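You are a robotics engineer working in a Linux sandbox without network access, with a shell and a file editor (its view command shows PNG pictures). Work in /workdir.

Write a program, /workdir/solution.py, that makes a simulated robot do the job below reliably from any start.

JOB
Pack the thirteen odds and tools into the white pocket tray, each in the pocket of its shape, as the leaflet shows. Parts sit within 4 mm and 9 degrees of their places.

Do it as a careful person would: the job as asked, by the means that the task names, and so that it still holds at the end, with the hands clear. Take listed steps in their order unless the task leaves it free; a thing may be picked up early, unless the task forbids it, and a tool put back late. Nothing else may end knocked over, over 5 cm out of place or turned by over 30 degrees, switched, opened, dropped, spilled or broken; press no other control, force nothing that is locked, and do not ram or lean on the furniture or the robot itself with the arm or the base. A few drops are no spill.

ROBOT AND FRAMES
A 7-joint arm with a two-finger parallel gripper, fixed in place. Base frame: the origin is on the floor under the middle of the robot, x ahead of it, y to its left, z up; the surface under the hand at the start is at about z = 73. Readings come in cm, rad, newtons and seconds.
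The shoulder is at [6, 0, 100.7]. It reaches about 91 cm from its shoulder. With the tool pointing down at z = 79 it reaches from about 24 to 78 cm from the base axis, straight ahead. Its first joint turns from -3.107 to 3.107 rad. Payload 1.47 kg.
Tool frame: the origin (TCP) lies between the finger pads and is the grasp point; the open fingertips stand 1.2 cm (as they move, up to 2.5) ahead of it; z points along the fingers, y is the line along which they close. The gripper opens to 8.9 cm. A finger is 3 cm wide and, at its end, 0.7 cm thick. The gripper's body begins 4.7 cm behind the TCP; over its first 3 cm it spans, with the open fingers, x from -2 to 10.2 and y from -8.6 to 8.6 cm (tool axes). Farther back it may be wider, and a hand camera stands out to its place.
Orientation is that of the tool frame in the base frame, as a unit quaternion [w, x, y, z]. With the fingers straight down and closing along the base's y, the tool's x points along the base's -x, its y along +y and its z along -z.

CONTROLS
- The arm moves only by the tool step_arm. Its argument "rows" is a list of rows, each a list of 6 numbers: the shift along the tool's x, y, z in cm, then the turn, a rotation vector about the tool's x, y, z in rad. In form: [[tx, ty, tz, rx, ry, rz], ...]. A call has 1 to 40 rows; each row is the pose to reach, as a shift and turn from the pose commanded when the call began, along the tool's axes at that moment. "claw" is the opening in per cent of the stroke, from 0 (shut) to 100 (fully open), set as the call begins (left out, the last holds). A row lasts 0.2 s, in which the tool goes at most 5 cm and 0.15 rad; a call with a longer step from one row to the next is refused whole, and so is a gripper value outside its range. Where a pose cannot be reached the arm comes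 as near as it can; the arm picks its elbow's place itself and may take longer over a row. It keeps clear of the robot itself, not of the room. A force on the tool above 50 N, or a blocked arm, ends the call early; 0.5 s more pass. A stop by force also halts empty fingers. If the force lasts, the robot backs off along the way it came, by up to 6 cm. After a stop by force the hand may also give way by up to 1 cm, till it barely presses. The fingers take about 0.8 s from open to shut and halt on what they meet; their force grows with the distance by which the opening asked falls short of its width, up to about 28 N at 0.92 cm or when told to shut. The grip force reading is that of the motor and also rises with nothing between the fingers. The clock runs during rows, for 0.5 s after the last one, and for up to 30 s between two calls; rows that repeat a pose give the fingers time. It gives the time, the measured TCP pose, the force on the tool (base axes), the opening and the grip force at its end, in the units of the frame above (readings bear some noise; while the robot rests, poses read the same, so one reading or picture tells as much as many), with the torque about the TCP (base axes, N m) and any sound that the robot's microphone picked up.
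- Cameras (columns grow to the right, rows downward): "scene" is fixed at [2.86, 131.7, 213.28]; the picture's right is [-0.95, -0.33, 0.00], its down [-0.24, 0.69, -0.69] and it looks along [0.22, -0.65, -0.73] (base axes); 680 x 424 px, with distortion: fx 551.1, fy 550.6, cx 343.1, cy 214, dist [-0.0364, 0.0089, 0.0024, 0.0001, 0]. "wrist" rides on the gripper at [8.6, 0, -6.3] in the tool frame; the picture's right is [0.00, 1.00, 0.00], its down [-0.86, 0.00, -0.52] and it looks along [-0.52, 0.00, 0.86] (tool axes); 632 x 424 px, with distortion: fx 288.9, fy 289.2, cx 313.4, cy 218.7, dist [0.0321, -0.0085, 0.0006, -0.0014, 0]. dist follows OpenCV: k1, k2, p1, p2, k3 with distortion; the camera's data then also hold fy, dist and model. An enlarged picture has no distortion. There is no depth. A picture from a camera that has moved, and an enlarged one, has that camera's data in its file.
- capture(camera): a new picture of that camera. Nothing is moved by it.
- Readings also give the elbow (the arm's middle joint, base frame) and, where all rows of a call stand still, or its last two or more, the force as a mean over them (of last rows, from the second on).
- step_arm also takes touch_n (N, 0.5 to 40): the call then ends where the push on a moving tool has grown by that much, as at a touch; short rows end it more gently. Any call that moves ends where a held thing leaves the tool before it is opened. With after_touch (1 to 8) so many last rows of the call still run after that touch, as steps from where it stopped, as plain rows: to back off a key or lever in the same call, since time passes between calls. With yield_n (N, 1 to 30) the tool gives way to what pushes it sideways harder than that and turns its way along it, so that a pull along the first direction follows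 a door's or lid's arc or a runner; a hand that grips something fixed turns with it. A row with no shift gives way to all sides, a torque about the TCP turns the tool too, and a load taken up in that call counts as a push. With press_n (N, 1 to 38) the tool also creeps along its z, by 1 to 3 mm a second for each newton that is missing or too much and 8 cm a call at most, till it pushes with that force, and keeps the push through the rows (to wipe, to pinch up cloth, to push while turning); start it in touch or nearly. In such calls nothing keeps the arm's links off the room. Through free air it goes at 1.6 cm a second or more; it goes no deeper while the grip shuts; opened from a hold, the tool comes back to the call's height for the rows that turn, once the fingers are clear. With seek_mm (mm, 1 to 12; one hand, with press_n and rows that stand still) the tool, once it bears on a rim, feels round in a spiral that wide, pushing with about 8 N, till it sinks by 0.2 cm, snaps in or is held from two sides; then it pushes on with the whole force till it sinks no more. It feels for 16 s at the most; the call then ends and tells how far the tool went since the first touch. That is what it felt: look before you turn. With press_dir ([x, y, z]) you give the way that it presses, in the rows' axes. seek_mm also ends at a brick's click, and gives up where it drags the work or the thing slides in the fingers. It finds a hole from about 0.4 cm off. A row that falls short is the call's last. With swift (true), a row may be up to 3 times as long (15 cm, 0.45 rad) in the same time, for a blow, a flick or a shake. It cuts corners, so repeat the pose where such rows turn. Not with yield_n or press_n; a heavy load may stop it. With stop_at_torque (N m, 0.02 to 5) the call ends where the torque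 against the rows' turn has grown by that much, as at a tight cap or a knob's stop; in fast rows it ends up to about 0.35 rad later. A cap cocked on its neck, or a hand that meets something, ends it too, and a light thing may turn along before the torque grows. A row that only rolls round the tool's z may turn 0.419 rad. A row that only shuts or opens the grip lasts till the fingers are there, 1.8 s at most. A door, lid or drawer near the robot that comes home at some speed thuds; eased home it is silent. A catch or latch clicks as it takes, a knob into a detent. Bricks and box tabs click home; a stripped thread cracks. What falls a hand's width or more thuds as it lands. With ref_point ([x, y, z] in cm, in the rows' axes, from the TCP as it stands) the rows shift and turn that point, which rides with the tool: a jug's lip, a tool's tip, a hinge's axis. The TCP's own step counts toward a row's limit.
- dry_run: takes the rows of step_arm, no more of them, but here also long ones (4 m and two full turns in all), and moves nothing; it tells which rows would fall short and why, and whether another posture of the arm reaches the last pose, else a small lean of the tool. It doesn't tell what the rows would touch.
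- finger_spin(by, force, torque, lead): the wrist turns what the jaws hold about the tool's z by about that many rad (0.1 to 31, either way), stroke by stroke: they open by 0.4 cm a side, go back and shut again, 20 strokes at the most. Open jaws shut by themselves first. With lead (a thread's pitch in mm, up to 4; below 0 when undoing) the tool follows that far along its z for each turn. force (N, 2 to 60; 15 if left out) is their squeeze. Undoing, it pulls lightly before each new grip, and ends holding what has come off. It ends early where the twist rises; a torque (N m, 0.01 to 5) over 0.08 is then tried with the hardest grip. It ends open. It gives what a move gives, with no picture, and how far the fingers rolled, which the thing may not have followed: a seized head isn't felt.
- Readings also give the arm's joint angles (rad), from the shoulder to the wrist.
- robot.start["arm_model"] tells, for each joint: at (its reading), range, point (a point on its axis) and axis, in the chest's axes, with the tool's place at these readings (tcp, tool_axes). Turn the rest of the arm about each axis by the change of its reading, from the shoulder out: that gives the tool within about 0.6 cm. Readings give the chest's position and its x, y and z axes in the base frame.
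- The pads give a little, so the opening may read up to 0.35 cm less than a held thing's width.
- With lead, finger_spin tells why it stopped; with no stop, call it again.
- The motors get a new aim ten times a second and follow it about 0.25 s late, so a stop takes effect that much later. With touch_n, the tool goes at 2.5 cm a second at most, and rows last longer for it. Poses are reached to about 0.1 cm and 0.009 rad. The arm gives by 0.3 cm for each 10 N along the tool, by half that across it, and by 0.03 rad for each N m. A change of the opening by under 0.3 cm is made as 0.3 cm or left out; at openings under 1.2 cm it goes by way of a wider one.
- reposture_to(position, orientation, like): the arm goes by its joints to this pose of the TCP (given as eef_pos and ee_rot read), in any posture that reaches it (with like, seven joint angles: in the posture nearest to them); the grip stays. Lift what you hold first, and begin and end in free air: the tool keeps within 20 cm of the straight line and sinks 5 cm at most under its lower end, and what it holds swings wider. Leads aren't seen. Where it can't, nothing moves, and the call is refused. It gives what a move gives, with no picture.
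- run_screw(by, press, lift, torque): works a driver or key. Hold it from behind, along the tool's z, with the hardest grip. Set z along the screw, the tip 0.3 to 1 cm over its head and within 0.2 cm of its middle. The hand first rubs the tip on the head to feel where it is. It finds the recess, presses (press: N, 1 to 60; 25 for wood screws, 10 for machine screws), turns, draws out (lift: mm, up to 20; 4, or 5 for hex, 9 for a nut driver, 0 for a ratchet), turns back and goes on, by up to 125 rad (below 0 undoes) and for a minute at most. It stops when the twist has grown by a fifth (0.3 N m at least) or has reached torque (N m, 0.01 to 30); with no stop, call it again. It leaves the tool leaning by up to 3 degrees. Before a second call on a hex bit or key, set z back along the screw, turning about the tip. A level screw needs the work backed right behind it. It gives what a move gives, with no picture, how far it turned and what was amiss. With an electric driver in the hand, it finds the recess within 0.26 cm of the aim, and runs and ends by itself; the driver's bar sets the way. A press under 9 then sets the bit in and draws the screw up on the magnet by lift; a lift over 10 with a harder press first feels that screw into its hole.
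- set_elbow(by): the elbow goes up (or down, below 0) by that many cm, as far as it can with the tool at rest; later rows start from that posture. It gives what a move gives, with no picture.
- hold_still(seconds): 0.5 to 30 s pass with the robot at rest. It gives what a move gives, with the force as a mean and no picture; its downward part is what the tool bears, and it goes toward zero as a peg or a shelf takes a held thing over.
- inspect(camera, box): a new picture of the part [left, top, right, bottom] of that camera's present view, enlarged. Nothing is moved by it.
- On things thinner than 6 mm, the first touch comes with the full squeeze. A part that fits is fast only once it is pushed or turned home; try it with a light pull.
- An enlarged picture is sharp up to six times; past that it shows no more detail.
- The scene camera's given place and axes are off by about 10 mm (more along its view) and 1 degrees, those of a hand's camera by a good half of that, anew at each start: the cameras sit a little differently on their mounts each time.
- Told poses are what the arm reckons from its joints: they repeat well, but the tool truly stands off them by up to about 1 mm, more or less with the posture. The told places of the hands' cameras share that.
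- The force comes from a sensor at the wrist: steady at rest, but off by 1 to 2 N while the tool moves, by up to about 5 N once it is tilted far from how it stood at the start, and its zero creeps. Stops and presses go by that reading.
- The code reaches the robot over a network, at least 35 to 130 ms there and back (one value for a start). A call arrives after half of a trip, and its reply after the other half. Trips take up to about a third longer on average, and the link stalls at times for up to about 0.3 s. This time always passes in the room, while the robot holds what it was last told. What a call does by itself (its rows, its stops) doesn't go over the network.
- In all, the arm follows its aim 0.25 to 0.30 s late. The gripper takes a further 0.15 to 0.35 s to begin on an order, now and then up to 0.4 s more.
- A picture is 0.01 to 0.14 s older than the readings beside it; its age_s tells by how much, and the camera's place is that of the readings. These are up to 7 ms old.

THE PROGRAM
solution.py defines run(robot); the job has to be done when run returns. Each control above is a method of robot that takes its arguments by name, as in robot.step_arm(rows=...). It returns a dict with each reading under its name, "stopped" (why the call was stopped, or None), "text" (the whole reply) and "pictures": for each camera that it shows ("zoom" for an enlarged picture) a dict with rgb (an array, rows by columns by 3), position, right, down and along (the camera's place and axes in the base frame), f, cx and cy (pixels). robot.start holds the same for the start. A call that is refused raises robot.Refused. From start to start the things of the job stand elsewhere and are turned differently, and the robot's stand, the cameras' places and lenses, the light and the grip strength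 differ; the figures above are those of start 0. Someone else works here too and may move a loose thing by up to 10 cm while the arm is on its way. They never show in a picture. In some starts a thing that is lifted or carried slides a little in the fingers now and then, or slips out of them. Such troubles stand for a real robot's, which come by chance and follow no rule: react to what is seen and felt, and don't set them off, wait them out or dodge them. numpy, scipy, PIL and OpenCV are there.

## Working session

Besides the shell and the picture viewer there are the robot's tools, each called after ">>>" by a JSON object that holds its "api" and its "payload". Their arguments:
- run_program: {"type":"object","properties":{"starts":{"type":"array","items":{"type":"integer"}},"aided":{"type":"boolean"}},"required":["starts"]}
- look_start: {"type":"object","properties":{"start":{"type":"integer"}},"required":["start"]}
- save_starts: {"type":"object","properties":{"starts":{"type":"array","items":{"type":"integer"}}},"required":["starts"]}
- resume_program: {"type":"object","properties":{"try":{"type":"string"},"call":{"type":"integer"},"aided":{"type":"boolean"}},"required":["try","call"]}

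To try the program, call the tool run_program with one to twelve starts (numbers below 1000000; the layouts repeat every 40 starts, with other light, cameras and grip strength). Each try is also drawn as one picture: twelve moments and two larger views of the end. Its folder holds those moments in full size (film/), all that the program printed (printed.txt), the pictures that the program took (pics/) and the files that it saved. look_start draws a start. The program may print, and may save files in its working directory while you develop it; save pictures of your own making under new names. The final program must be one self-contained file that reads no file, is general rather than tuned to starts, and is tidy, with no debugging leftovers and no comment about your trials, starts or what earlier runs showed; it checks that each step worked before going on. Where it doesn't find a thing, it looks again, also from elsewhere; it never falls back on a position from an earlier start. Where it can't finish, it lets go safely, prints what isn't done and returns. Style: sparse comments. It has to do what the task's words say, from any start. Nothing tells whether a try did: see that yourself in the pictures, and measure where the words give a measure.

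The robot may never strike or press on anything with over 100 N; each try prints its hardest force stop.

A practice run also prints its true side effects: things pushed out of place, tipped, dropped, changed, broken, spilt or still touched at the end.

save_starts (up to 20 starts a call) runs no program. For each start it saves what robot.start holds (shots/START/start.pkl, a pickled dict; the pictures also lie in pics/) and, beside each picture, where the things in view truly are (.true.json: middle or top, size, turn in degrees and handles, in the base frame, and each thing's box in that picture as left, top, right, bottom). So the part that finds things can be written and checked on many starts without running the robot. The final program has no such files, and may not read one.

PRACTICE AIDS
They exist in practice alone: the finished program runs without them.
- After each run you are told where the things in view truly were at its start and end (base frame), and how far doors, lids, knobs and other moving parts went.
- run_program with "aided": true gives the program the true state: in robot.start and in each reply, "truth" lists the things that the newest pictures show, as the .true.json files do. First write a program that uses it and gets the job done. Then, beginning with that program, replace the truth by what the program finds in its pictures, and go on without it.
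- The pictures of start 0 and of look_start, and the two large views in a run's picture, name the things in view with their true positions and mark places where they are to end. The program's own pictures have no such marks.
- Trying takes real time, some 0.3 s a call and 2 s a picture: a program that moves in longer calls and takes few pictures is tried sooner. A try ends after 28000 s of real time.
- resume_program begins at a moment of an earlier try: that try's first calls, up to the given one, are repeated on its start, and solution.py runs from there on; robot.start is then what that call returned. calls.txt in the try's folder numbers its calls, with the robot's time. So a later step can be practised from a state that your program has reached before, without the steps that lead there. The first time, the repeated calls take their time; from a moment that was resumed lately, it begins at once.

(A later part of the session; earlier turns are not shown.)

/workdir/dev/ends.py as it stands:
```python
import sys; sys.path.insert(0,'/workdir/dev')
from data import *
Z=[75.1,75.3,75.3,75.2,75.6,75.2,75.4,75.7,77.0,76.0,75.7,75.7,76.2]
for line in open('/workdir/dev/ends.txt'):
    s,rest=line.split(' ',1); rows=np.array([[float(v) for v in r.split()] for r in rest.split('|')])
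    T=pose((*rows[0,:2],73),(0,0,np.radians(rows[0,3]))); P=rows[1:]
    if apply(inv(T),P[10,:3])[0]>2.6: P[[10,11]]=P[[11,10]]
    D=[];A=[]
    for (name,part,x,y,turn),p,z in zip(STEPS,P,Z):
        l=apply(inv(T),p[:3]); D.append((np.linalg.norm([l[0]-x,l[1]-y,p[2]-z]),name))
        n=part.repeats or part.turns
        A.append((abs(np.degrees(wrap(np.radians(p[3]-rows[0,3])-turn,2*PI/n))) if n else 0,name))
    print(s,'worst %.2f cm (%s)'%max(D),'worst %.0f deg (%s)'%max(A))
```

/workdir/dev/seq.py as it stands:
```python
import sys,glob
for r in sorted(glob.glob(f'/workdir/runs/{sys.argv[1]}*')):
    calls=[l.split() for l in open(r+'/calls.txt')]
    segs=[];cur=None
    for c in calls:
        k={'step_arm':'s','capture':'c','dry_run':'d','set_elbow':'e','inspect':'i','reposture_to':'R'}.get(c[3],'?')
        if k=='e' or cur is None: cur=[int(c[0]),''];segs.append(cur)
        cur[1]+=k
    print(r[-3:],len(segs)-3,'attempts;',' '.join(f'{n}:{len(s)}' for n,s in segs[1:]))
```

>>> {"api": "run_program", "payload": {"starts": [306,307,308,309,310,311,312,313]}}

```text
start 306: the program ran to its end; ended at 508 s after 389 calls; force stops 0; side effects: none; picture: runs/045_start306/film.png
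truly, at the start (base frame, cm): white pocket tray middle [50.6, 20.9, 74.1], turned -45.0 degrees; green screwdriver middle [19.8, 33.6, 74.2], turned 65.0 degrees; short red brush middle [66.0, -8.0, 73.9], turned 44.0 degrees; blue marker middle [47.9, 51.4, 74.0], turned 112.0 degrees; porcelain fuse holder middle [40.6, 5.0, 74.2], turned 60.0 degrees; orange timer middle [65.8, 4.3, 74.5], turned -138.0 degrees; round black buzzer middle [74.1, 9.1, 74.0], turned -94.0 degrees; white phone charger middle [32.5, 13.0, 74.4], turned -103.0 degrees; yellow transformer middle [83.5, 10.6, 74.8], turned -68.0 degrees; dark red scent bottle middle [53.1, 40.6, 76.4], turned 143.0 degrees; teal block battery middle [9.1, 39.3, 75.4], turned 164.0 degrees; tall blue capacitor middle [31.8, 51.7, 75.1], turned -129.0 degrees; tall blue capacitor middle [54.4, -4.6, 75.1], turned 146.0 degrees; round silver motor middle [35.7, 42.4, 75.6], turned -93.0 degrees; stub aerial middle [10.3, 48.4, 76.5], turned -45.0 degrees; white radio knob middle [6.0, 55.5, 73.9], turned -45.0 degrees
truly, at the end (base frame, cm): white pocket tray middle [50.6, 20.9, 74.1], turned -45.0 degrees; green screwdriver middle [40.5, 19.4, 75.1], turned -45.0 degrees; short red brush middle [52.8, 13.0, 75.3], turned -45.0 degrees; blue marker middle [42.5, 23.3, 75.3], turned -45.0 degrees; porcelain fuse holder middle [51.5, 8.3, 75.2], turned -45.0 degrees; orange timer middle [43.8, 29.3, 75.6], turned -135.0 degrees; round black buzzer middle [49.1, 24.2, 75.2], turned -94.0 degrees; white phone charger middle [54.3, 18.9, 75.4], turned -45.0 degrees; yellow transformer middle [59.4, 13.8, 75.7], turned -45.0 degrees; dark red scent bottle middle [48.1, 33.8, 77.0], turned 135.0 degrees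; teal block battery middle [52.2, 29.7, 76.0], turned 45.0 degrees; tall blue capacitor middle [55.9, 26.2, 75.7], turned -45.0 degrees; tall blue capacitor middle [59.6, 22.4, 75.7], turned 133.0 degrees; round silver motor middle [63.8, 18.3, 76.2], turned -93.0 degrees; leaflet middle [79.2, 36.2, 86.3], turned -43.0 degrees

start 307: the program ran to its end; ended at 531 s after 386 calls; force stops 0; side effects: none; picture: runs/045_start307/film.png
truly, at the start (base frame, cm): white pocket tray middle [49.4, 30.9, 74.1], turned -45.0 degrees; green screwdriver middle [38.8, 60.0, 74.2], turned 125.0 degrees; short red brush middle [77.4, 7.3, 73.9], turned 57.0 degrees; blue marker middle [22.7, 35.9, 74.0], turned -143.0 degrees; porcelain fuse holder middle [68.9, 16.4, 74.2], turned 86.0 degrees; orange timer middle [64.9, 8.8, 74.5], turned -138.0 degrees; round black buzzer middle [78.7, 24.2, 74.0], turned 67.0 degrees; white phone charger middle [10.3, 43.5, 74.4], turned -106.0 degrees; yellow transformer middle [69.5, 33.4, 74.8], turned 98.0 degrees; dark red scent bottle middle [14.7, 38.0, 76.4], turned -160.0 degrees; teal block battery middle [23.4, 49.9, 75.4], turned -130.0 degrees; tall blue capacitor middle [40.2, 50.8, 75.1], turned 132.0 degrees; tall blue capacitor middle [68.0, -6.4, 75.1], turned 117.0 degrees; round silver motor middle [35.7, 18.3, 75.6], turned 31.0 degrees
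truly, at the end (base frame, cm): white pocket tray middle [49.4, 30.9, 74.1], turned -45.0 degrees; green screwdriver middle [39.3, 29.2, 75.1], turned -45.0 degrees; short red brush middle [51.6, 23.2, 75.3], turned -44.0 degrees; blue marker middle [41.3, 33.2, 75.3], turned -44.0 degrees; porcelain fuse holder middle [50.5, 18.4, 75.2], turned 135.0 degrees; orange timer middle [42.5, 39.3, 75.6], turned -135.0 degrees; round black buzzer middle [47.8, 34.2, 75.2], turned 67.0 degrees; white phone charger middle [53.2, 28.9, 75.4], turned -44.0 degrees; yellow transformer middle [58.2, 23.9, 75.7], turned 135.0 degrees; dark red scent bottle middle [46.8, 44.0, 77.0], turned 136.0 degrees; teal block battery middle [50.9, 39.9, 76.0], turned 45.0 degrees; tall blue capacitor middle [58.2, 32.6, 75.7], turned 135.0 degrees; tall blue capacitor middle [54.5, 36.2, 75.7], turned 136.0 degrees; round silver motor middle [62.5, 28.2, 76.2], turned 25.0 degrees; leaflet middle [74.1, 51.6, 86.3], turned -41.0 degrees; stub aerial middle [10.3, 55.5, 76.5], turned -45.0 degrees

start 308: the program ran to its end; ended at 536 s after 411 calls; force stops 0; side effects: none; picture: runs/045_start308/film.png
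truly, at the start (base frame, cm): white pocket tray middle [44.7, 26.4, 74.1], turned -45.0 degrees; green screwdriver middle [25.7, 44.1, 74.2], turned -57.0 degrees; short red brush middle [59.1, 35.5, 73.9], turned -52.0 degrees; blue marker middle [41.9, 62.4, 74.0], turned -74.0 degrees; porcelain fuse holder middle [35.7, 9.2, 74.2], turned 125.0 degrees; orange timer middle [68.8, 20.9, 74.5], turned 130.0 degrees; round black buzzer middle [58.2, -6.7, 74.0], turned -42.0 degrees; white phone charger middle [20.2, 36.1, 74.4], turned -2.0 degrees; yellow transformer middle [50.4, -1.1, 74.8], turned -144.0 degrees; dark red scent bottle middle [20.9, 25.3, 76.4], turned -14.0 degrees; teal block battery middle [14.8, 41.2, 75.4], turned 9.0 degrees; tall blue capacitor middle [8.5, 51.4, 75.1], turned -66.0 degrees; tall blue capacitor middle [63.0, -2.4, 75.1], turned 139.0 degrees; round silver motor middle [6.9, 41.3, 75.6], turned 69.0 degrees
truly, at the end (base frame, cm): white pocket tray middle [44.7, 26.5, 74.1], turned -45.0 degrees; green screwdriver middle [34.8, 24.7, 75.2], turned -45.0 degrees; short red brush middle [46.9, 18.7, 75.3], turned -45.0 degrees; blue marker middle [36.7, 28.8, 75.3], turned -45.0 degrees; porcelain fuse holder middle [45.8, 14.0, 75.2], turned 135.0 degrees; orange timer middle [38.0, 34.9, 75.6], turned 135.0 degrees; round black buzzer middle [43.2, 29.9, 75.2], turned -41.0 degrees; white phone charger middle [48.4, 24.5, 75.4], turned -45.0 degrees; yellow transformer middle [53.6, 19.4, 75.7], turned 135.0 degrees; dark red scent bottle middle [42.2, 39.5, 77.0], turned -45.0 degrees; teal block battery middle [46.2, 35.5, 76.0], turned 45.0 degrees; tall blue capacitor middle [53.5, 28.1, 75.7], turned -45.0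 degrees; tall blue capacitor middle [49.9, 31.8, 75.7], turned 136.0 degrees; round silver motor middle [57.9, 24.0, 76.2], turned 70.0 degrees; leaflet middle [69.4, 46.8, 86.3], turned -42.0 degrees

start 309: the program ran to its end; ended at 485 s after 384 calls; force stops 0; side effects: none; picture: runs/045_start309/film.png
truly, at the start (base frame, cm): white pocket tray middle [51.0, 27.4, 74.1], turned -42.0 degrees; green screwdriver middle [17.0, 44.9, 74.2], turned -36.0 degrees; short red brush middle [66.3, 4.8, 73.9], turned -148.0 degrees; blue marker middle [30.8, 57.7, 74.0], turned -117.0 degrees; porcelain fuse holder middle [69.0, -4.7, 74.2], turned 49.0 degrees; orange timer middle [72.4, 17.8, 74.5], turned -67.0 degrees; round black buzzer middle [68.3, 32.7, 74.0], turned 54.0 degrees; white phone charger middle [40.5, 13.6, 74.4], turned 25.0 degrees; yellow transformer middle [83.9, 26.4, 74.8], turned -23.0 degrees; dark red scent bottle middle [44.8, 52.0, 76.4], turned -58.0 degrees; teal block battery middle [38.1, 48.4, 75.4], turned 73.0 degrees; tall blue capacitor middle [62.5, 39.8, 75.1], turned -131.0 degrees; tall blue capacitor middle [52.2, 0.9, 75.1], turned -23.0 degrees; round silver motor middle [57.8, 44.7, 75.6], turned 30.0 degrees
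truly, at the end (base frame, cm): white pocket tray middle [51.0, 27.4, 74.1], turned -42.0 degrees; green screwdriver middle [41.2, 25.2, 75.2], turned -42.0 degrees; short red brush middle [53.6, 19.9, 75.3], turned -42.0 degrees; blue marker middle [42.8, 29.4, 75.3], turned -42.0 degrees; porcelain fuse holder middle [52.6, 15.1, 75.2], turned -42.0 degrees; orange timer middle [43.7, 35.5, 75.6], turned -71.0 degrees; round black buzzer middle [49.1, 30.7, 75.2], turned 57.0 degrees; white phone charger middle [54.7, 25.7, 75.4], turned -42.0 degrees; yellow transformer middle [60.2, 20.9, 75.7], turned -42.0 degrees; dark red scent bottle middle [47.8, 40.3, 77.0], turned -41.0 degrees; teal block battery middle [52.1, 36.4, 76.0], turned 48.0 degrees; tall blue capacitor middle [59.7, 29.4, 75.7], turned 139.0 degrees; tall blue capacitor middle [56.0, 33.0, 75.7], turned -40.0 degrees; round silver motor middle [64.2, 25.5, 76.2], turned 34.0 degrees; leaflet middle [67.9, 56.2, 86.3], turned -42.0 degrees

start 310: the program ran to its end; ended at 624 s after 462 calls; force stops 0; side effects: none; picture: runs/045_start310/film.png
truly, at the start (base frame, cm): white pocket tray middle [48.1, 25.1, 74.1], turned -43.0 degrees; green screwdriver middle [34.5, 53.3, 74.2], turned 52.0 degrees; short red brush middle [77.2, 20.8, 73.9], turned 179.0 degrees; blue marker middle [30.6, 16.2, 74.0], turned -29.0 degrees; porcelain fuse holder middle [71.3, -3.2, 74.2], turned 130.0 degrees; orange timer middle [66.4, 14.4, 74.5], turned 28.0 degrees; round black buzzer middle [40.2, 9.4, 74.0], turned -76.0 degrees; white phone charger middle [14.3, 47.8, 74.4], turned -13.0 degrees; yellow transformer middle [66.9, 28.2, 74.8], turned 50.0 degrees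; dark red scent bottle middle [40.7, 46.3, 76.4], turned -167.0 degrees; teal block battery middle [27.6, 39.2, 75.4], turned -148.0 degrees; tall blue capacitor middle [63.5, 33.1, 75.1], turned -178.0 degrees; tall blue capacitor middle [72.0, 11.3, 75.1], turned -135.0 degrees; round silver motor middle [17.3, 38.0, 75.6], turned -59.0 degrees; leaflet middle [65.4, 51.4, 86.3], turned -45.0 degrees
truly, at the end (base frame, cm): white pocket tray middle [48.1, 25.1, 74.1], turned -43.0 degrees; green screwdriver middle [38.1, 23.2, 75.1], turned -43.0 degrees; short red brush middle [50.4, 17.4, 75.3], turned -43.0 degrees; blue marker middle [40.0, 27.3, 75.3], turned -43.0 degrees; porcelain fuse holder middle [49.4, 12.6, 75.2], turned 137.0 degrees; orange timer middle [41.1, 33.4, 75.6], turned 47.0 degrees; round black buzzer middle [46.5, 28.4, 75.2], turned -74.0 degrees; white phone charger middle [51.8, 23.2, 75.4], turned -44.0 degrees; yellow transformer middle [57.1, 18.2, 75.7], turned 136.0 degrees; dark red scent bottle middle [45.3, 38.1, 77.0], turned 137.0 degrees; teal block battery middle [49.5, 34.0, 76.0], turned 46.0 degrees; tall blue capacitor middle [57.0, 26.7, 75.7], turned 135.0 degrees; tall blue capacitor middle [53.3, 30.5, 75.7], turned -44.0 degrees; round silver motor middle [61.4, 22.7, 76.2], turned -57.0 degrees; leaflet middle [65.4, 51.4, 86.3], turned -45.0 degrees

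start 311: the program ran to its end; ended at 498 s after 381 calls; force stops 0; side effects: none; picture: runs/045_start311/film.png
truly, at the start (base frame, cm): white pocket tray middle [45.1, 24.6, 74.1], turned -41.0 degrees; green screwdriver middle [15.3, 30.9, 74.2], turned 136.0 degrees; short red brush middle [74.0, 18.7, 73.9], turned 31.0 degrees; blue marker middle [55.9, 39.7, 74.0], turned 141.0 degrees; porcelain fuse holder middle [54.8, 2.1, 74.2], turned 164.0 degrees; orange timer middle [55.9, -9.5, 74.5], turned -166.0 degrees; round black buzzer middle [61.9, 8.2, 74.0], turned 147.0 degrees; white phone charger middle [33.6, 13.2, 74.4], turned -61.0 degrees; yellow transformer middle [39.3, 5.9, 74.8], turned 48.0 degrees; dark red scent bottle middle [41.2, 50.6, 76.4], turned -119.0 degrees; teal block battery middle [22.9, 41.1, 75.4], turned 129.0 degrees; tall blue capacitor middle [23.5, 49.5, 75.1], turned -146.0 degrees; tall blue capacitor middle [51.1, -2.8, 75.1], turned 149.0 degrees; round silver motor middle [39.6, 56.6, 75.6], turned 40.0 degrees; stub aerial middle [6.7, 52.0, 76.5], turned -45.0 degrees; white radio knob middle [2.5, 59.0, 73.9], turned -45.0 degrees
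truly, at the end (base frame, cm): white pocket tray middle [45.1, 24.7, 74.1], turned -41.0 degrees; green screwdriver middle [35.2, 22.5, 75.1], turned -40.0 degrees; short red brush middle [47.7, 17.1, 75.3], turned -41.0 degrees; blue marker middle [36.9, 26.6, 75.3], turned -41.0 degrees; porcelain fuse holder middle [47.0, 12.2, 75.2], turned 139.0 degrees; orange timer middle [37.7, 32.7, 75.6], turned -161.0 degrees; round black buzzer middle [43.3, 28.0, 75.2], turned 150.0 degrees; white phone charger middle [48.9, 22.9, 75.4], turned -41.0 degrees; yellow transformer middle [54.3, 18.2, 75.7], turned -41.0 degrees; dark red scent bottle middle [41.7, 37.5, 77.0], turned -41.0 degrees; teal block battery middle [46.1, 33.5, 76.0], turned 49.0 degrees; tall blue capacitor middle [50.0, 30.3, 75.7], turned -43.0 degrees; tall blue capacitor middle [53.9, 26.9, 75.7], turned 140.0 degrees; round silver motor middle [58.5, 22.9, 76.2], turned 43.0 degrees; leaflet middle [72.1, 48.5, 86.3], turned -49.0 degrees; stub aerial middle [6.7, 52.0, 76.5], turned -45.0 degrees

start 312: the program ran to its end; ended at 547 s after 412 calls; force stops 0; side effects: none; picture: runs/045_start312/film.png
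truly, at the start (base frame, cm): white pocket tray middle [48.1, 33.7, 74.1], turned -52.0 degrees; green screwdriver middle [30.5, 63.7, 74.2], turned 66.0 degrees; short red brush middle [82.5, 25.4, 73.9], turned 99.0 degrees; blue marker middle [39.2, 57.3, 74.0], turned -94.0 degrees; porcelain fuse holder middle [69.4, 5.4, 74.2], turned -13.0 degrees; orange timer middle [62.7, 12.8, 74.5], turned -43.0 degrees; round black buzzer middle [54.8, 10.7, 74.0], turned 14.0 degrees; white phone charger middle [14.4, 40.2, 74.4], turned -143.0 degrees; yellow transformer middle [59.2, 3.7, 74.8], turned -103.0 degrees; dark red scent bottle middle [23.8, 42.0, 76.4], turned 75.0 degrees; teal block battery middle [32.2, 26.3, 75.4], turned -62.0 degrees; tall blue capacitor middle [25.3, 52.6, 75.1], turned -93.0 degrees; tall blue capacitor middle [45.4, 9.6, 75.1], turned 46.0 degrees; round silver motor middle [34.2, 18.9, 75.6], turned 96.0 degrees
truly, at the end (base frame, cm): white pocket tray middle [48.1, 33.7, 74.1], turned -52.0 degrees; green screwdriver middle [37.9, 33.4, 75.1], turned -52.0 degrees; short red brush middle [49.3, 25.9, 75.3], turned -51.0 degrees; blue marker middle [40.4, 37.0, 75.3], turned -52.0 degrees; porcelain fuse holder middle [47.6, 21.1, 75.2], turned -52.0 degrees; orange timer middle [42.3, 42.9, 75.6], turned -51.0 degrees; round black buzzer middle [46.9, 37.3, 75.2], turned 7.0 degrees; white phone charger middle [51.6, 31.3, 75.4], turned -51.0 degrees; yellow transformer middle [56.0, 25.7, 75.7], turned -52.0 degrees; dark red scent bottle middle [47.0, 46.9, 77.0], turned -52.0 degrees; teal block battery middle [50.7, 42.5, 76.0], turned 38.0 degrees; tall blue capacitor middle [57.1, 34.3, 75.7], turned -52.0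 degrees; tall blue capacitor middle [53.8, 38.4, 75.7], turned 130.0 degrees; round silver motor middle [60.9, 29.5, 76.2], turned 89.0 degrees; leaflet middle [66.6, 59.2, 86.3], turned -54.0 degrees

start 313: the program ran to its end; ended at 515 s after 387 calls; force stops 0; side effects: none; picture: runs/045_start313/film.png
truly, at the start (base frame, cm): white pocket tray middle [46.6, -4.4, 74.1], turned 7.0 degrees; green screwdriver middle [53.3, 27.7, 74.2], turned 4.0 degrees; short red brush middle [58.7, -33.2, 73.9], turned -129.0 degrees; blue marker middle [56.1, 17.6, 74.0], turned 15.0 degrees; porcelain fuse holder middle [32.5, -25.2, 74.2], turned 26.0 degrees; orange timer middle [29.8, -39.2, 74.5], turned -44.0 degrees; round black buzzer middle [42.4, -40.9, 74.0], turned -10.0 degrees; white phone charger middle [39.4, 16.5, 74.4], turned 9.0 degrees; yellow transformer middle [41.9, -27.5, 74.8], turned -39.0 degrees; dark red scent bottle middle [34.8, 34.3, 76.4], turned 157.0 degrees; teal block battery middle [33.4, 21.4, 75.4], turned -5.0 degrees; tall blue capacitor middle [26.0, -2.1, 75.1], turned 89.0 degrees; tall blue capacitor middle [48.3, -41.5, 75.1], turned 139.0 degrees; round silver motor middle [32.6, 13.4, 75.6], turned -24.0 degrees
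truly, at the end (base frame, cm): white pocket tray middle [46.6, -4.4, 74.1], turned 7.0 degrees; green screwdriver middle [41.5, -13.4, 75.1], turned 7.0 degrees; short red brush middle [54.1, -7.6, 75.3], turned 7.0 degrees; blue marker middle [39.6, -9.3, 75.3], turned 7.0 degrees; porcelain fuse holder middle [57.0, -11.4, 75.2], turned 6.0 degrees; orange timer middle [35.7, -4.5, 75.6], turned -83.0 degrees; round black buzzer middle [43.1, -3.8, 75.2], turned -3.0 degrees; white phone charger middle [50.4, -2.7, 75.4], turned 6.0 degrees; yellow transformer middle [57.6, -1.9, 75.7], turned 7.0 degrees; dark red scent bottle middle [34.8, 1.7, 77.0], turned -173.0 degrees; teal block battery middle [40.6, 2.3, 76.0], turned 97.0 degrees; tall blue capacitor middle [50.9, 3.5, 75.7], turned 6.0 degrees; tall blue capacitor middle [45.8, 3.0, 75.7], turned -171.0 degrees; round silver motor middle [56.8, 4.2, 76.2], turned -17.0 degrees; leaflet middle [79.7, -0.8, 86.3], turned -86.0 degrees; stub aerial middle [36.5, 42.0, 76.5], turned -90.0 degrees
```

```bash
cd /workdir; cmp solution.py dev/sol_045.py && echo same; cat > dev/ends.txt <<'E'
306 50.6 20.9 74.1 -45|40.5 19.4 75.1 -45|52.8 13.0 75.3 -45|42.5 23.3 75.3 -45|51.5 8.3 75.2 -45|43.8 29.3 75.6 -135|49.1 24.2 75.2 -94|54.3 18.9 75.4 -45|59.4 13.8 75.7 -45|48.1 33.8 77.0 135|52.2 29.7 76.0 45|55.9 26.2 75.7 -45|59.6 22.4 75.7 133|63.8 18.3 76.2 -93
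307 49.4 30.9 74.1 -45|39.3 29.2 75.1 -45|51.6 23.2 75.3 -44|41.3 33.2 75.3 -44|50.5 18.4 75.2 135|42.5 39.3 75.6 -135|47.8 34.2 75.2 67|53.2 28.9 75.4 -44|58.2 23.9 75.7 135|46.8 44.0 77.0 136|50.9 39.9 76.0 45|58.2 32.6 75.7 135|54.5 36.2 75.7 136|62.5 28.2 76.2 25
308 44.7 26.5 74.1 -45|34.8 24.7 75.2 -45|46.9 18.7 75.3 -45|36.7 28.8 75.3 -45|45.8 14.0 75.2 135|38.0 34.9 75.6 135|43.2 29.9 75.2 -41|48.4 24.5 75.4 -45|53.6 19.4 75.7 135|42.2 39.5 77.0 -45|46.2 35.5 76.0 45|53.5 28.1 75.7 -45|49.9 31.8 75.7 136|57.9 24.0 76.2 70
309 51.0 27.4 74.1 -42|41.2 25.2 75.2 -42|53.6 19.9 75.3 -42|42.8 29.4 75.3 -42|52.6 15.1 75.2 -42|43.7 35.5 75.6 -71|49.1 30.7 75.2 57|54.7 25.7 75.4 -42|60.2 20.9 75.7 -42|47.8 40.3 77.0 -41|52.1 36.4 76.0 48|59.7 29.4 75.7 139|56.0 33.0 75.7 -40|64.2 25.5 76.2 34
310 48.1 25.1 74.1 -43|38.1 23.2 75.1 -43|50.4 17.4 75.3 -43|40.0 27.3 75.3 -43|49.4 12.6 75.2 137|41.1 33.4 75.6 47|46.5 28.4 75.2 -74|51.8 23.2 75.4 -44|57.1 18.2 75.7 136|45.3 38.1 77.0 137|49.5 34.0 76.0 46|57.0 26.7 75.7 135|53.3 30.5 75.7 -44|61.4 22.7 76.2 -57
311 45.1 24.7 74.1 -41|35.2 22.5 75.1 -40|47.7 17.1 75.3 -41|36.9 26.6 75.3 -41|47.0 12.2 75.2 139|37.7 32.7 75.6 -161|43.3 28.0 75.2 150|48.9 22.9 75.4 -41|54.3 18.2 75.7 -41|41.7 37.5 77.0 -41|46.1 33.5 76.0 49|50.0 30.3 75.7 -43|53.9 26.9 75.7 140|58.5 22.9 76.2 43
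312 48.1 33.7 74.1 -52|37.9 33.4 75.1 -52|49.3 25.9 75.3 -51|40.4 37.0 75.3 -52|47.6 21.1 75.2 -52|42.3 42.9 75.6 -51|46.9 37.3 75.2 7|51.6 31.3 75.4 -51|56.0 25.7 75.7 -52|47.0 46.9 77.0 -52|50.7 42.5 76.0 38|57.1 34.3 75.7 -52|53.8 38.4 75.7 130|60.9 29.5 76.2 89
313 46.6 -4.4 74.1 7|41.5 -13.4 75.1 7|54.1 -7.6 75.3 7|39.6 -9.3 75.3 7|57.0 -11.4 75.2 6|35.7 -4.5 75.6 -83|43.1 -3.8 75.2 -3|50.4 -2.7 75.4 6|57.6 -1.9 75.7 7|34.8 1.7 77.0 -173|40.6 2.3 76.0 97|50.9 3.5 75.7 6|45.8 3.0 75.7 -171|56.8 4.2 76.2 -17
E
python dev/ends.py; python dev/seq.py 045; cat runs/045*/printed.txt; cat dev/pics.py
```

```text
same
306 worst 0.15 cm (brush) worst 2 deg (second capacitor)
307 worst 0.18 cm (fuse holder) worst 1 deg (first capacitor)
308 worst 0.26 cm (screwdriver) worst 1 deg (first capacitor)
309 worst 0.18 cm (screwdriver) worst 2 deg (first capacitor)
310 worst 0.27 cm (second capacitor) worst 2 deg (second capacitor)
311 worst 0.21 cm (battery) worst 2 deg (first capacitor)
312 worst 0.19 cm (first capacitor) worst 2 deg (first capacitor)
313 worst 0.23 cm (screwdriver) worst 2 deg (first capacitor)
306 13 attempts; 3:24 27:26 53:30 83:24 107:24 131:29 160:24 184:28 212:26 238:24 262:30 292:36 328:31 359:24 383:7
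307 13 attempts; 3:24 27:26 53:26 79:26 105:24 129:29 158:26 184:30 214:24 238:26 264:30 294:31 325:29 354:26 380:7
308 14 attempts; 3:24 27:7 34:32 66:24 90:24 114:26 140:29 169:26 195:28 223:26 249:38 287:28 315:32 347:32 379:26 405:7
309 13 attempts; 3:24 27:26 53:24 77:26 103:26 129:30 159:24 183:28 211:26 237:26 263:30 293:32 325:29 354:24 378:7
310 16 attempts; 3:24 27:24 51:24 75:26 101:26 127:19 146:32 178:21 199:31 230:30 260:24 284:28 312:19 331:43 374:29 403:29 432:24 456:7
311 13 attempts; 3:24 27:26 53:26 79:24 103:24 127:31 158:24 182:28 210:26 236:24 260:28 288:32 320:31 351:24 375:7
312 15 attempts; 3:27 30:26 56:12 68:33 101:7 108:24 132:26 158:29 187:24 211:30 241:24 265:24 289:30 319:31 350:30 380:26 406:7
313 13 attempts; 3:24 27:26 53:26 79:24 103:26 129:31 160:26 186:28 214:24 238:26 264:31 295:31 326:31 357:24 381:7
"""sheet of a clean run's pictures by call number: pics.py RUN n1 n2 ..."""
import sys; sys.path.insert(0,'/workdir/dev')
from data import *
def bycall(run):
    calls=[l.split() for l in open(f'/workdir/runs/{run}/calls.txt')]
    ns=[int(c[0]) for c in calls if c[3] in('capture','inspect')]
    fs=sorted([f for f in glob.glob(f'/workdir/runs/{run}/pics/*.png') if '/000_' not in f],key=lambda f:int(f.split('/')[-1].split('_')[0]))
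    return dict(zip(ns,fs))
if __name__=='__main__':
    F=bycall(sys.argv[1]); ims=[]
    for n in map(int,sys.argv[2:]):
        im=cv2.imread(F[n])[:,:,::-1].copy(); cv2.putText(im,str(n),(4,26),0,0.9,(255,255,0),2); ims.append(im)
    sheet(ims,4,(380,255))
```

View /workdir/runs/045_start310/film.png

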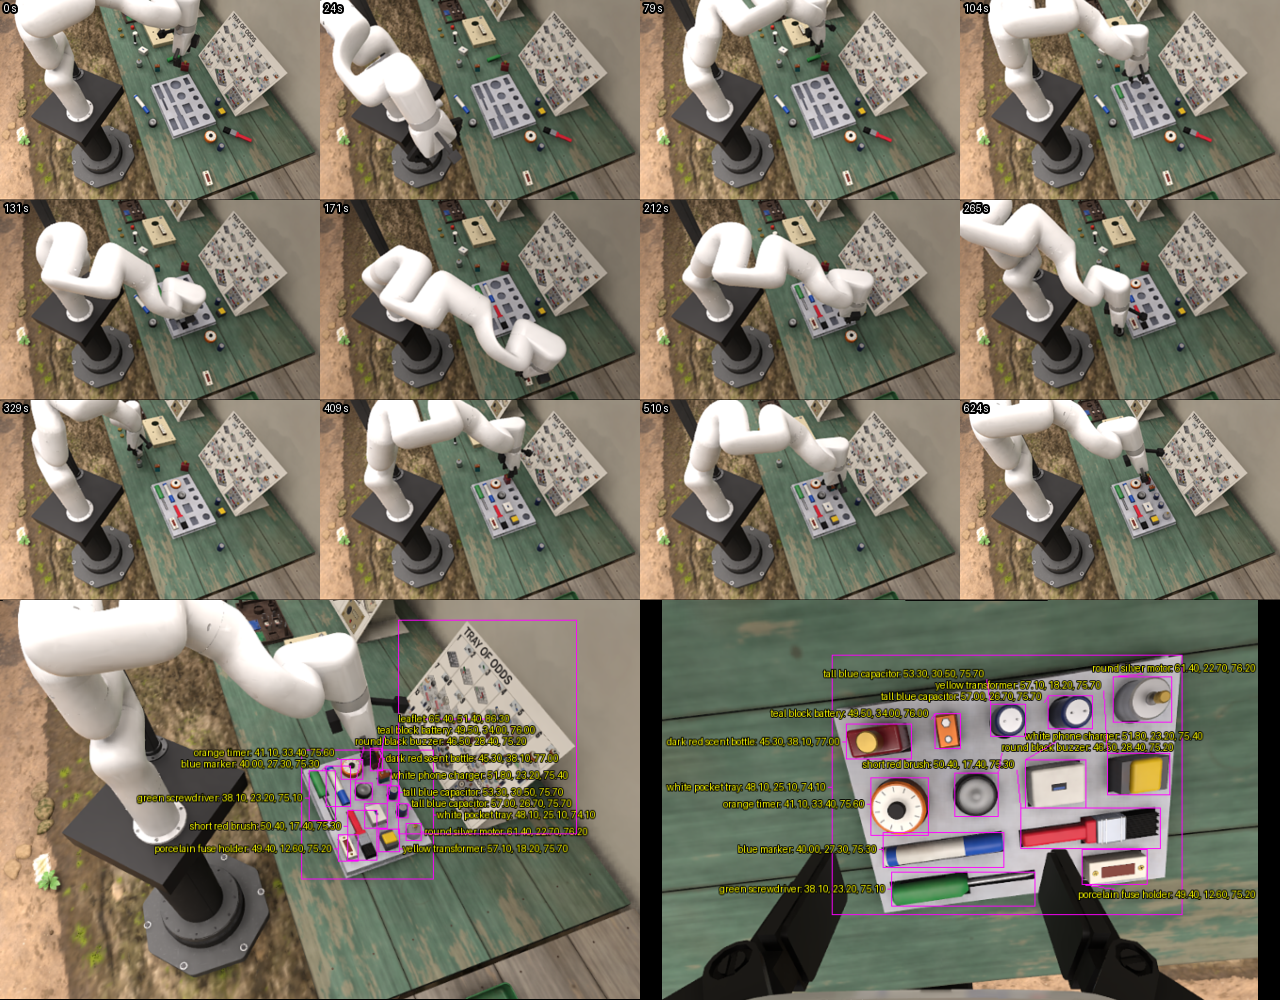

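```bash
cd /workdir && cmp solution.py dev/sol_045.py && echo same && wc solution.py && cat dev/ends.py && cat dev/ends.txt | cut -c1-300 && cat dev/seq.py && cat dev/pics.py
```

```text
same
  2144  13313 107646 solution.py
import sys; sys.path.insert(0,'/workdir/dev')
from data import *
Z=[75.1,75.3,75.3,75.2,75.6,75.2,75.4,75.7,77.0,76.0,75.7,75.7,76.2]
for line in open('/workdir/dev/ends.txt'):
    s,rest=line.split(' ',1); rows=np.array([[float(v) for v in r.split()] for r in rest.split('|')])
    T=pose((*rows[0,:2],73),(0,0,np.radians(rows[0,3]))); P=rows[1:]
    if apply(inv(T),P[10,:3])[0]>2.6: P[[10,11]]=P[[11,10]]
    D=[];A=[]
    for (name,part,x,y,turn),p,z in zip(STEPS,P,Z):
        l=apply(inv(T),p[:3]); D.append((np.linalg.norm([l[0]-x,l[1]-y,p[2]-z]),name))
        n=part.repeats or part.turns
        A.append((abs(np.degrees(wrap(np.radians(p[3]-rows[0,3])-turn,2*PI/n))) if n else 0,name))
    print(s,'worst %.2f cm (%s)'%max(D),'worst %.0f deg (%s)'%max(A))
306 50.6 20.9 74.1 -45|40.5 19.4 75.1 -45|52.8 13.0 75.3 -45|42.5 23.3 75.3 -45|51.5 8.3 75.2 -45|43.8 29.3 75.6 -135|49.1 24.2 75.2 -94|54.3 18.9 75.4 -45|59.4 13.8 75.7 -45|48.1 33.8 77.0 135|52.2 29.7 76.0 45|55.9 26.2 75.7 -45|59.6 22.4 75.7 133|63.8 18.3 76.2 -93
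307 49.4 30.9 74.1 -45|39.3 29.2 75.1 -45|51.6 23.2 75.3 -44|41.3 33.2 75.3 -44|50.5 18.4 75.2 135|42.5 39.3 75.6 -135|47.8 34.2 75.2 67|53.2 28.9 75.4 -44|58.2 23.9 75.7 135|46.8 44.0 77.0 136|50.9 39.9 76.0 45|58.2 32.6 75.7 135|54.5 36.2 75.7 136|62.5 28.2 76.2 25
308 44.7 26.5 74.1 -45|34.8 24.7 75.2 -45|46.9 18.7 75.3 -45|36.7 28.8 75.3 -45|45.8 14.0 75.2 135|38.0 34.9 75.6 135|43.2 29.9 75.2 -41|48.4 24.5 75.4 -45|53.6 19.4 75.7 135|42.2 39.5 77.0 -45|46.2 35.5 76.0 45|53.5 28.1 75.7 -45|49.9 31.8 75.7 136|57.9 24.0 76.2 70
309 51.0 27.4 74.1 -42|41.2 25.2 75.2 -42|53.6 19.9 75.3 -42|42.8 29.4 75.3 -42|52.6 15.1 75.2 -42|43.7 35.5 75.6 -71|49.1 30.7 75.2 57|54.7 25.7 75.4 -42|60.2 20.9 75.7 -42|47.8 40.3 77.0 -41|52.1 36.4 76.0 48|59.7 29.4 75.7 139|56.0 33.0 75.7 -40|64.2 25.5 76.2 34
310 48.1 25.1 74.1 -43|38.1 23.2 75.1 -43|50.4 17.4 75.3 -43|40.0 27.3 75.3 -43|49.4 12.6 75.2 137|41.1 33.4 75.6 47|46.5 28.4 75.2 -74|51.8 23.2 75.4 -44|57.1 18.2 75.7 136|45.3 38.1 77.0 137|49.5 34.0 76.0 46|57.0 26.7 75.7 135|53.3 30.5 75.7 -44|61.4 22.7 76.2 -57
311 45.1 24.7 74.1 -41|35.2 22.5 75.1 -40|47.7 17.1 75.3 -41|36.9 26.6 75.3 -41|47.0 12.2 75.2 139|37.7 32.7 75.6 -161|43.3 28.0 75.2 150|48.9 22.9 75.4 -41|54.3 18.2 75.7 -41|41.7 37.5 77.0 -41|46.1 33.5 76.0 49|50.0 30.3 75.7 -43|53.9 26.9 75.7 140|58.5 22.9 76.2 43
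312 48.1 33.7 74.1 -52|37.9 33.4 75.1 -52|49.3 25.9 75.3 -51|40.4 37.0 75.3 -52|47.6 21.1 75.2 -52|42.3 42.9 75.6 -51|46.9 37.3 75.2 7|51.6 31.3 75.4 -51|56.0 25.7 75.7 -52|47.0 46.9 77.0 -52|50.7 42.5 76.0 38|57.1 34.3 75.7 -52|53.8 38.4 75.7 130|60.9 29.5 76.2 89
313 46.6 -4.4 74.1 7|41.5 -13.4 75.1 7|54.1 -7.6 75.3 7|39.6 -9.3 75.3 7|57.0 -11.4 75.2 6|35.7 -4.5 75.6 -83|43.1 -3.8 75.2 -3|50.4 -2.7 75.4 6|57.6 -1.9 75.7 7|34.8 1.7 77.0 -173|40.6 2.3 76.0 97|50.9 3.5 75.7 6|45.8 3.0 75.7 -171|56.8 4.2 76.2 -17
import sys,glob
for r in sorted(glob.glob(f'/workdir/runs/{sys.argv[1]}*')):
    calls=[l.split() for l in open(r+'/calls.txt')]
    segs=[];cur=None
    for c in calls:
        k={'step_arm':'s','capture':'c','dry_run':'d','set_elbow':'e','inspect':'i','reposture_to':'R'}.get(c[3],'?')
        if k=='e' or cur is None: cur=[int(c[0]),''];segs.append(cur)
        cur[1]+=k
    print(r[-3:],len(segs)-3,'attempts;',' '.join(f'{n}:{len(s)}' for n,s in segs[1:]))
"""sheet of a clean run's pictures by call number: pics.py RUN n1 n2 ..."""
import sys; sys.path.insert(0,'/workdir/dev')
from data import *
def bycall(run):
    calls=[l.split() for l in open(f'/workdir/runs/{run}/calls.txt')]
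    ns=[int(c[0]) for c in calls if c[3] in('capture','inspect')]
    fs=sorted([f for f in glob.glob(f'/workdir/runs/{run}/pics/*.png') if '/000_' not in f],key=lambda f:int(f.split('/')[-1].split('_')[0]))
    return dict(zip(ns,fs))
if __name__=='__main__':
    F=bycall(sys.argv[1]); ims=[]
    for n in map(int,sys.argv[2:]):
        im=cv2.imread(F[n])[:,:,::-1].copy(); cv2.putText(im,str(n),(4,26),0,0.9,(255,255,0),2); ims.append(im)
    sheet(ims,4,(380,255))
```

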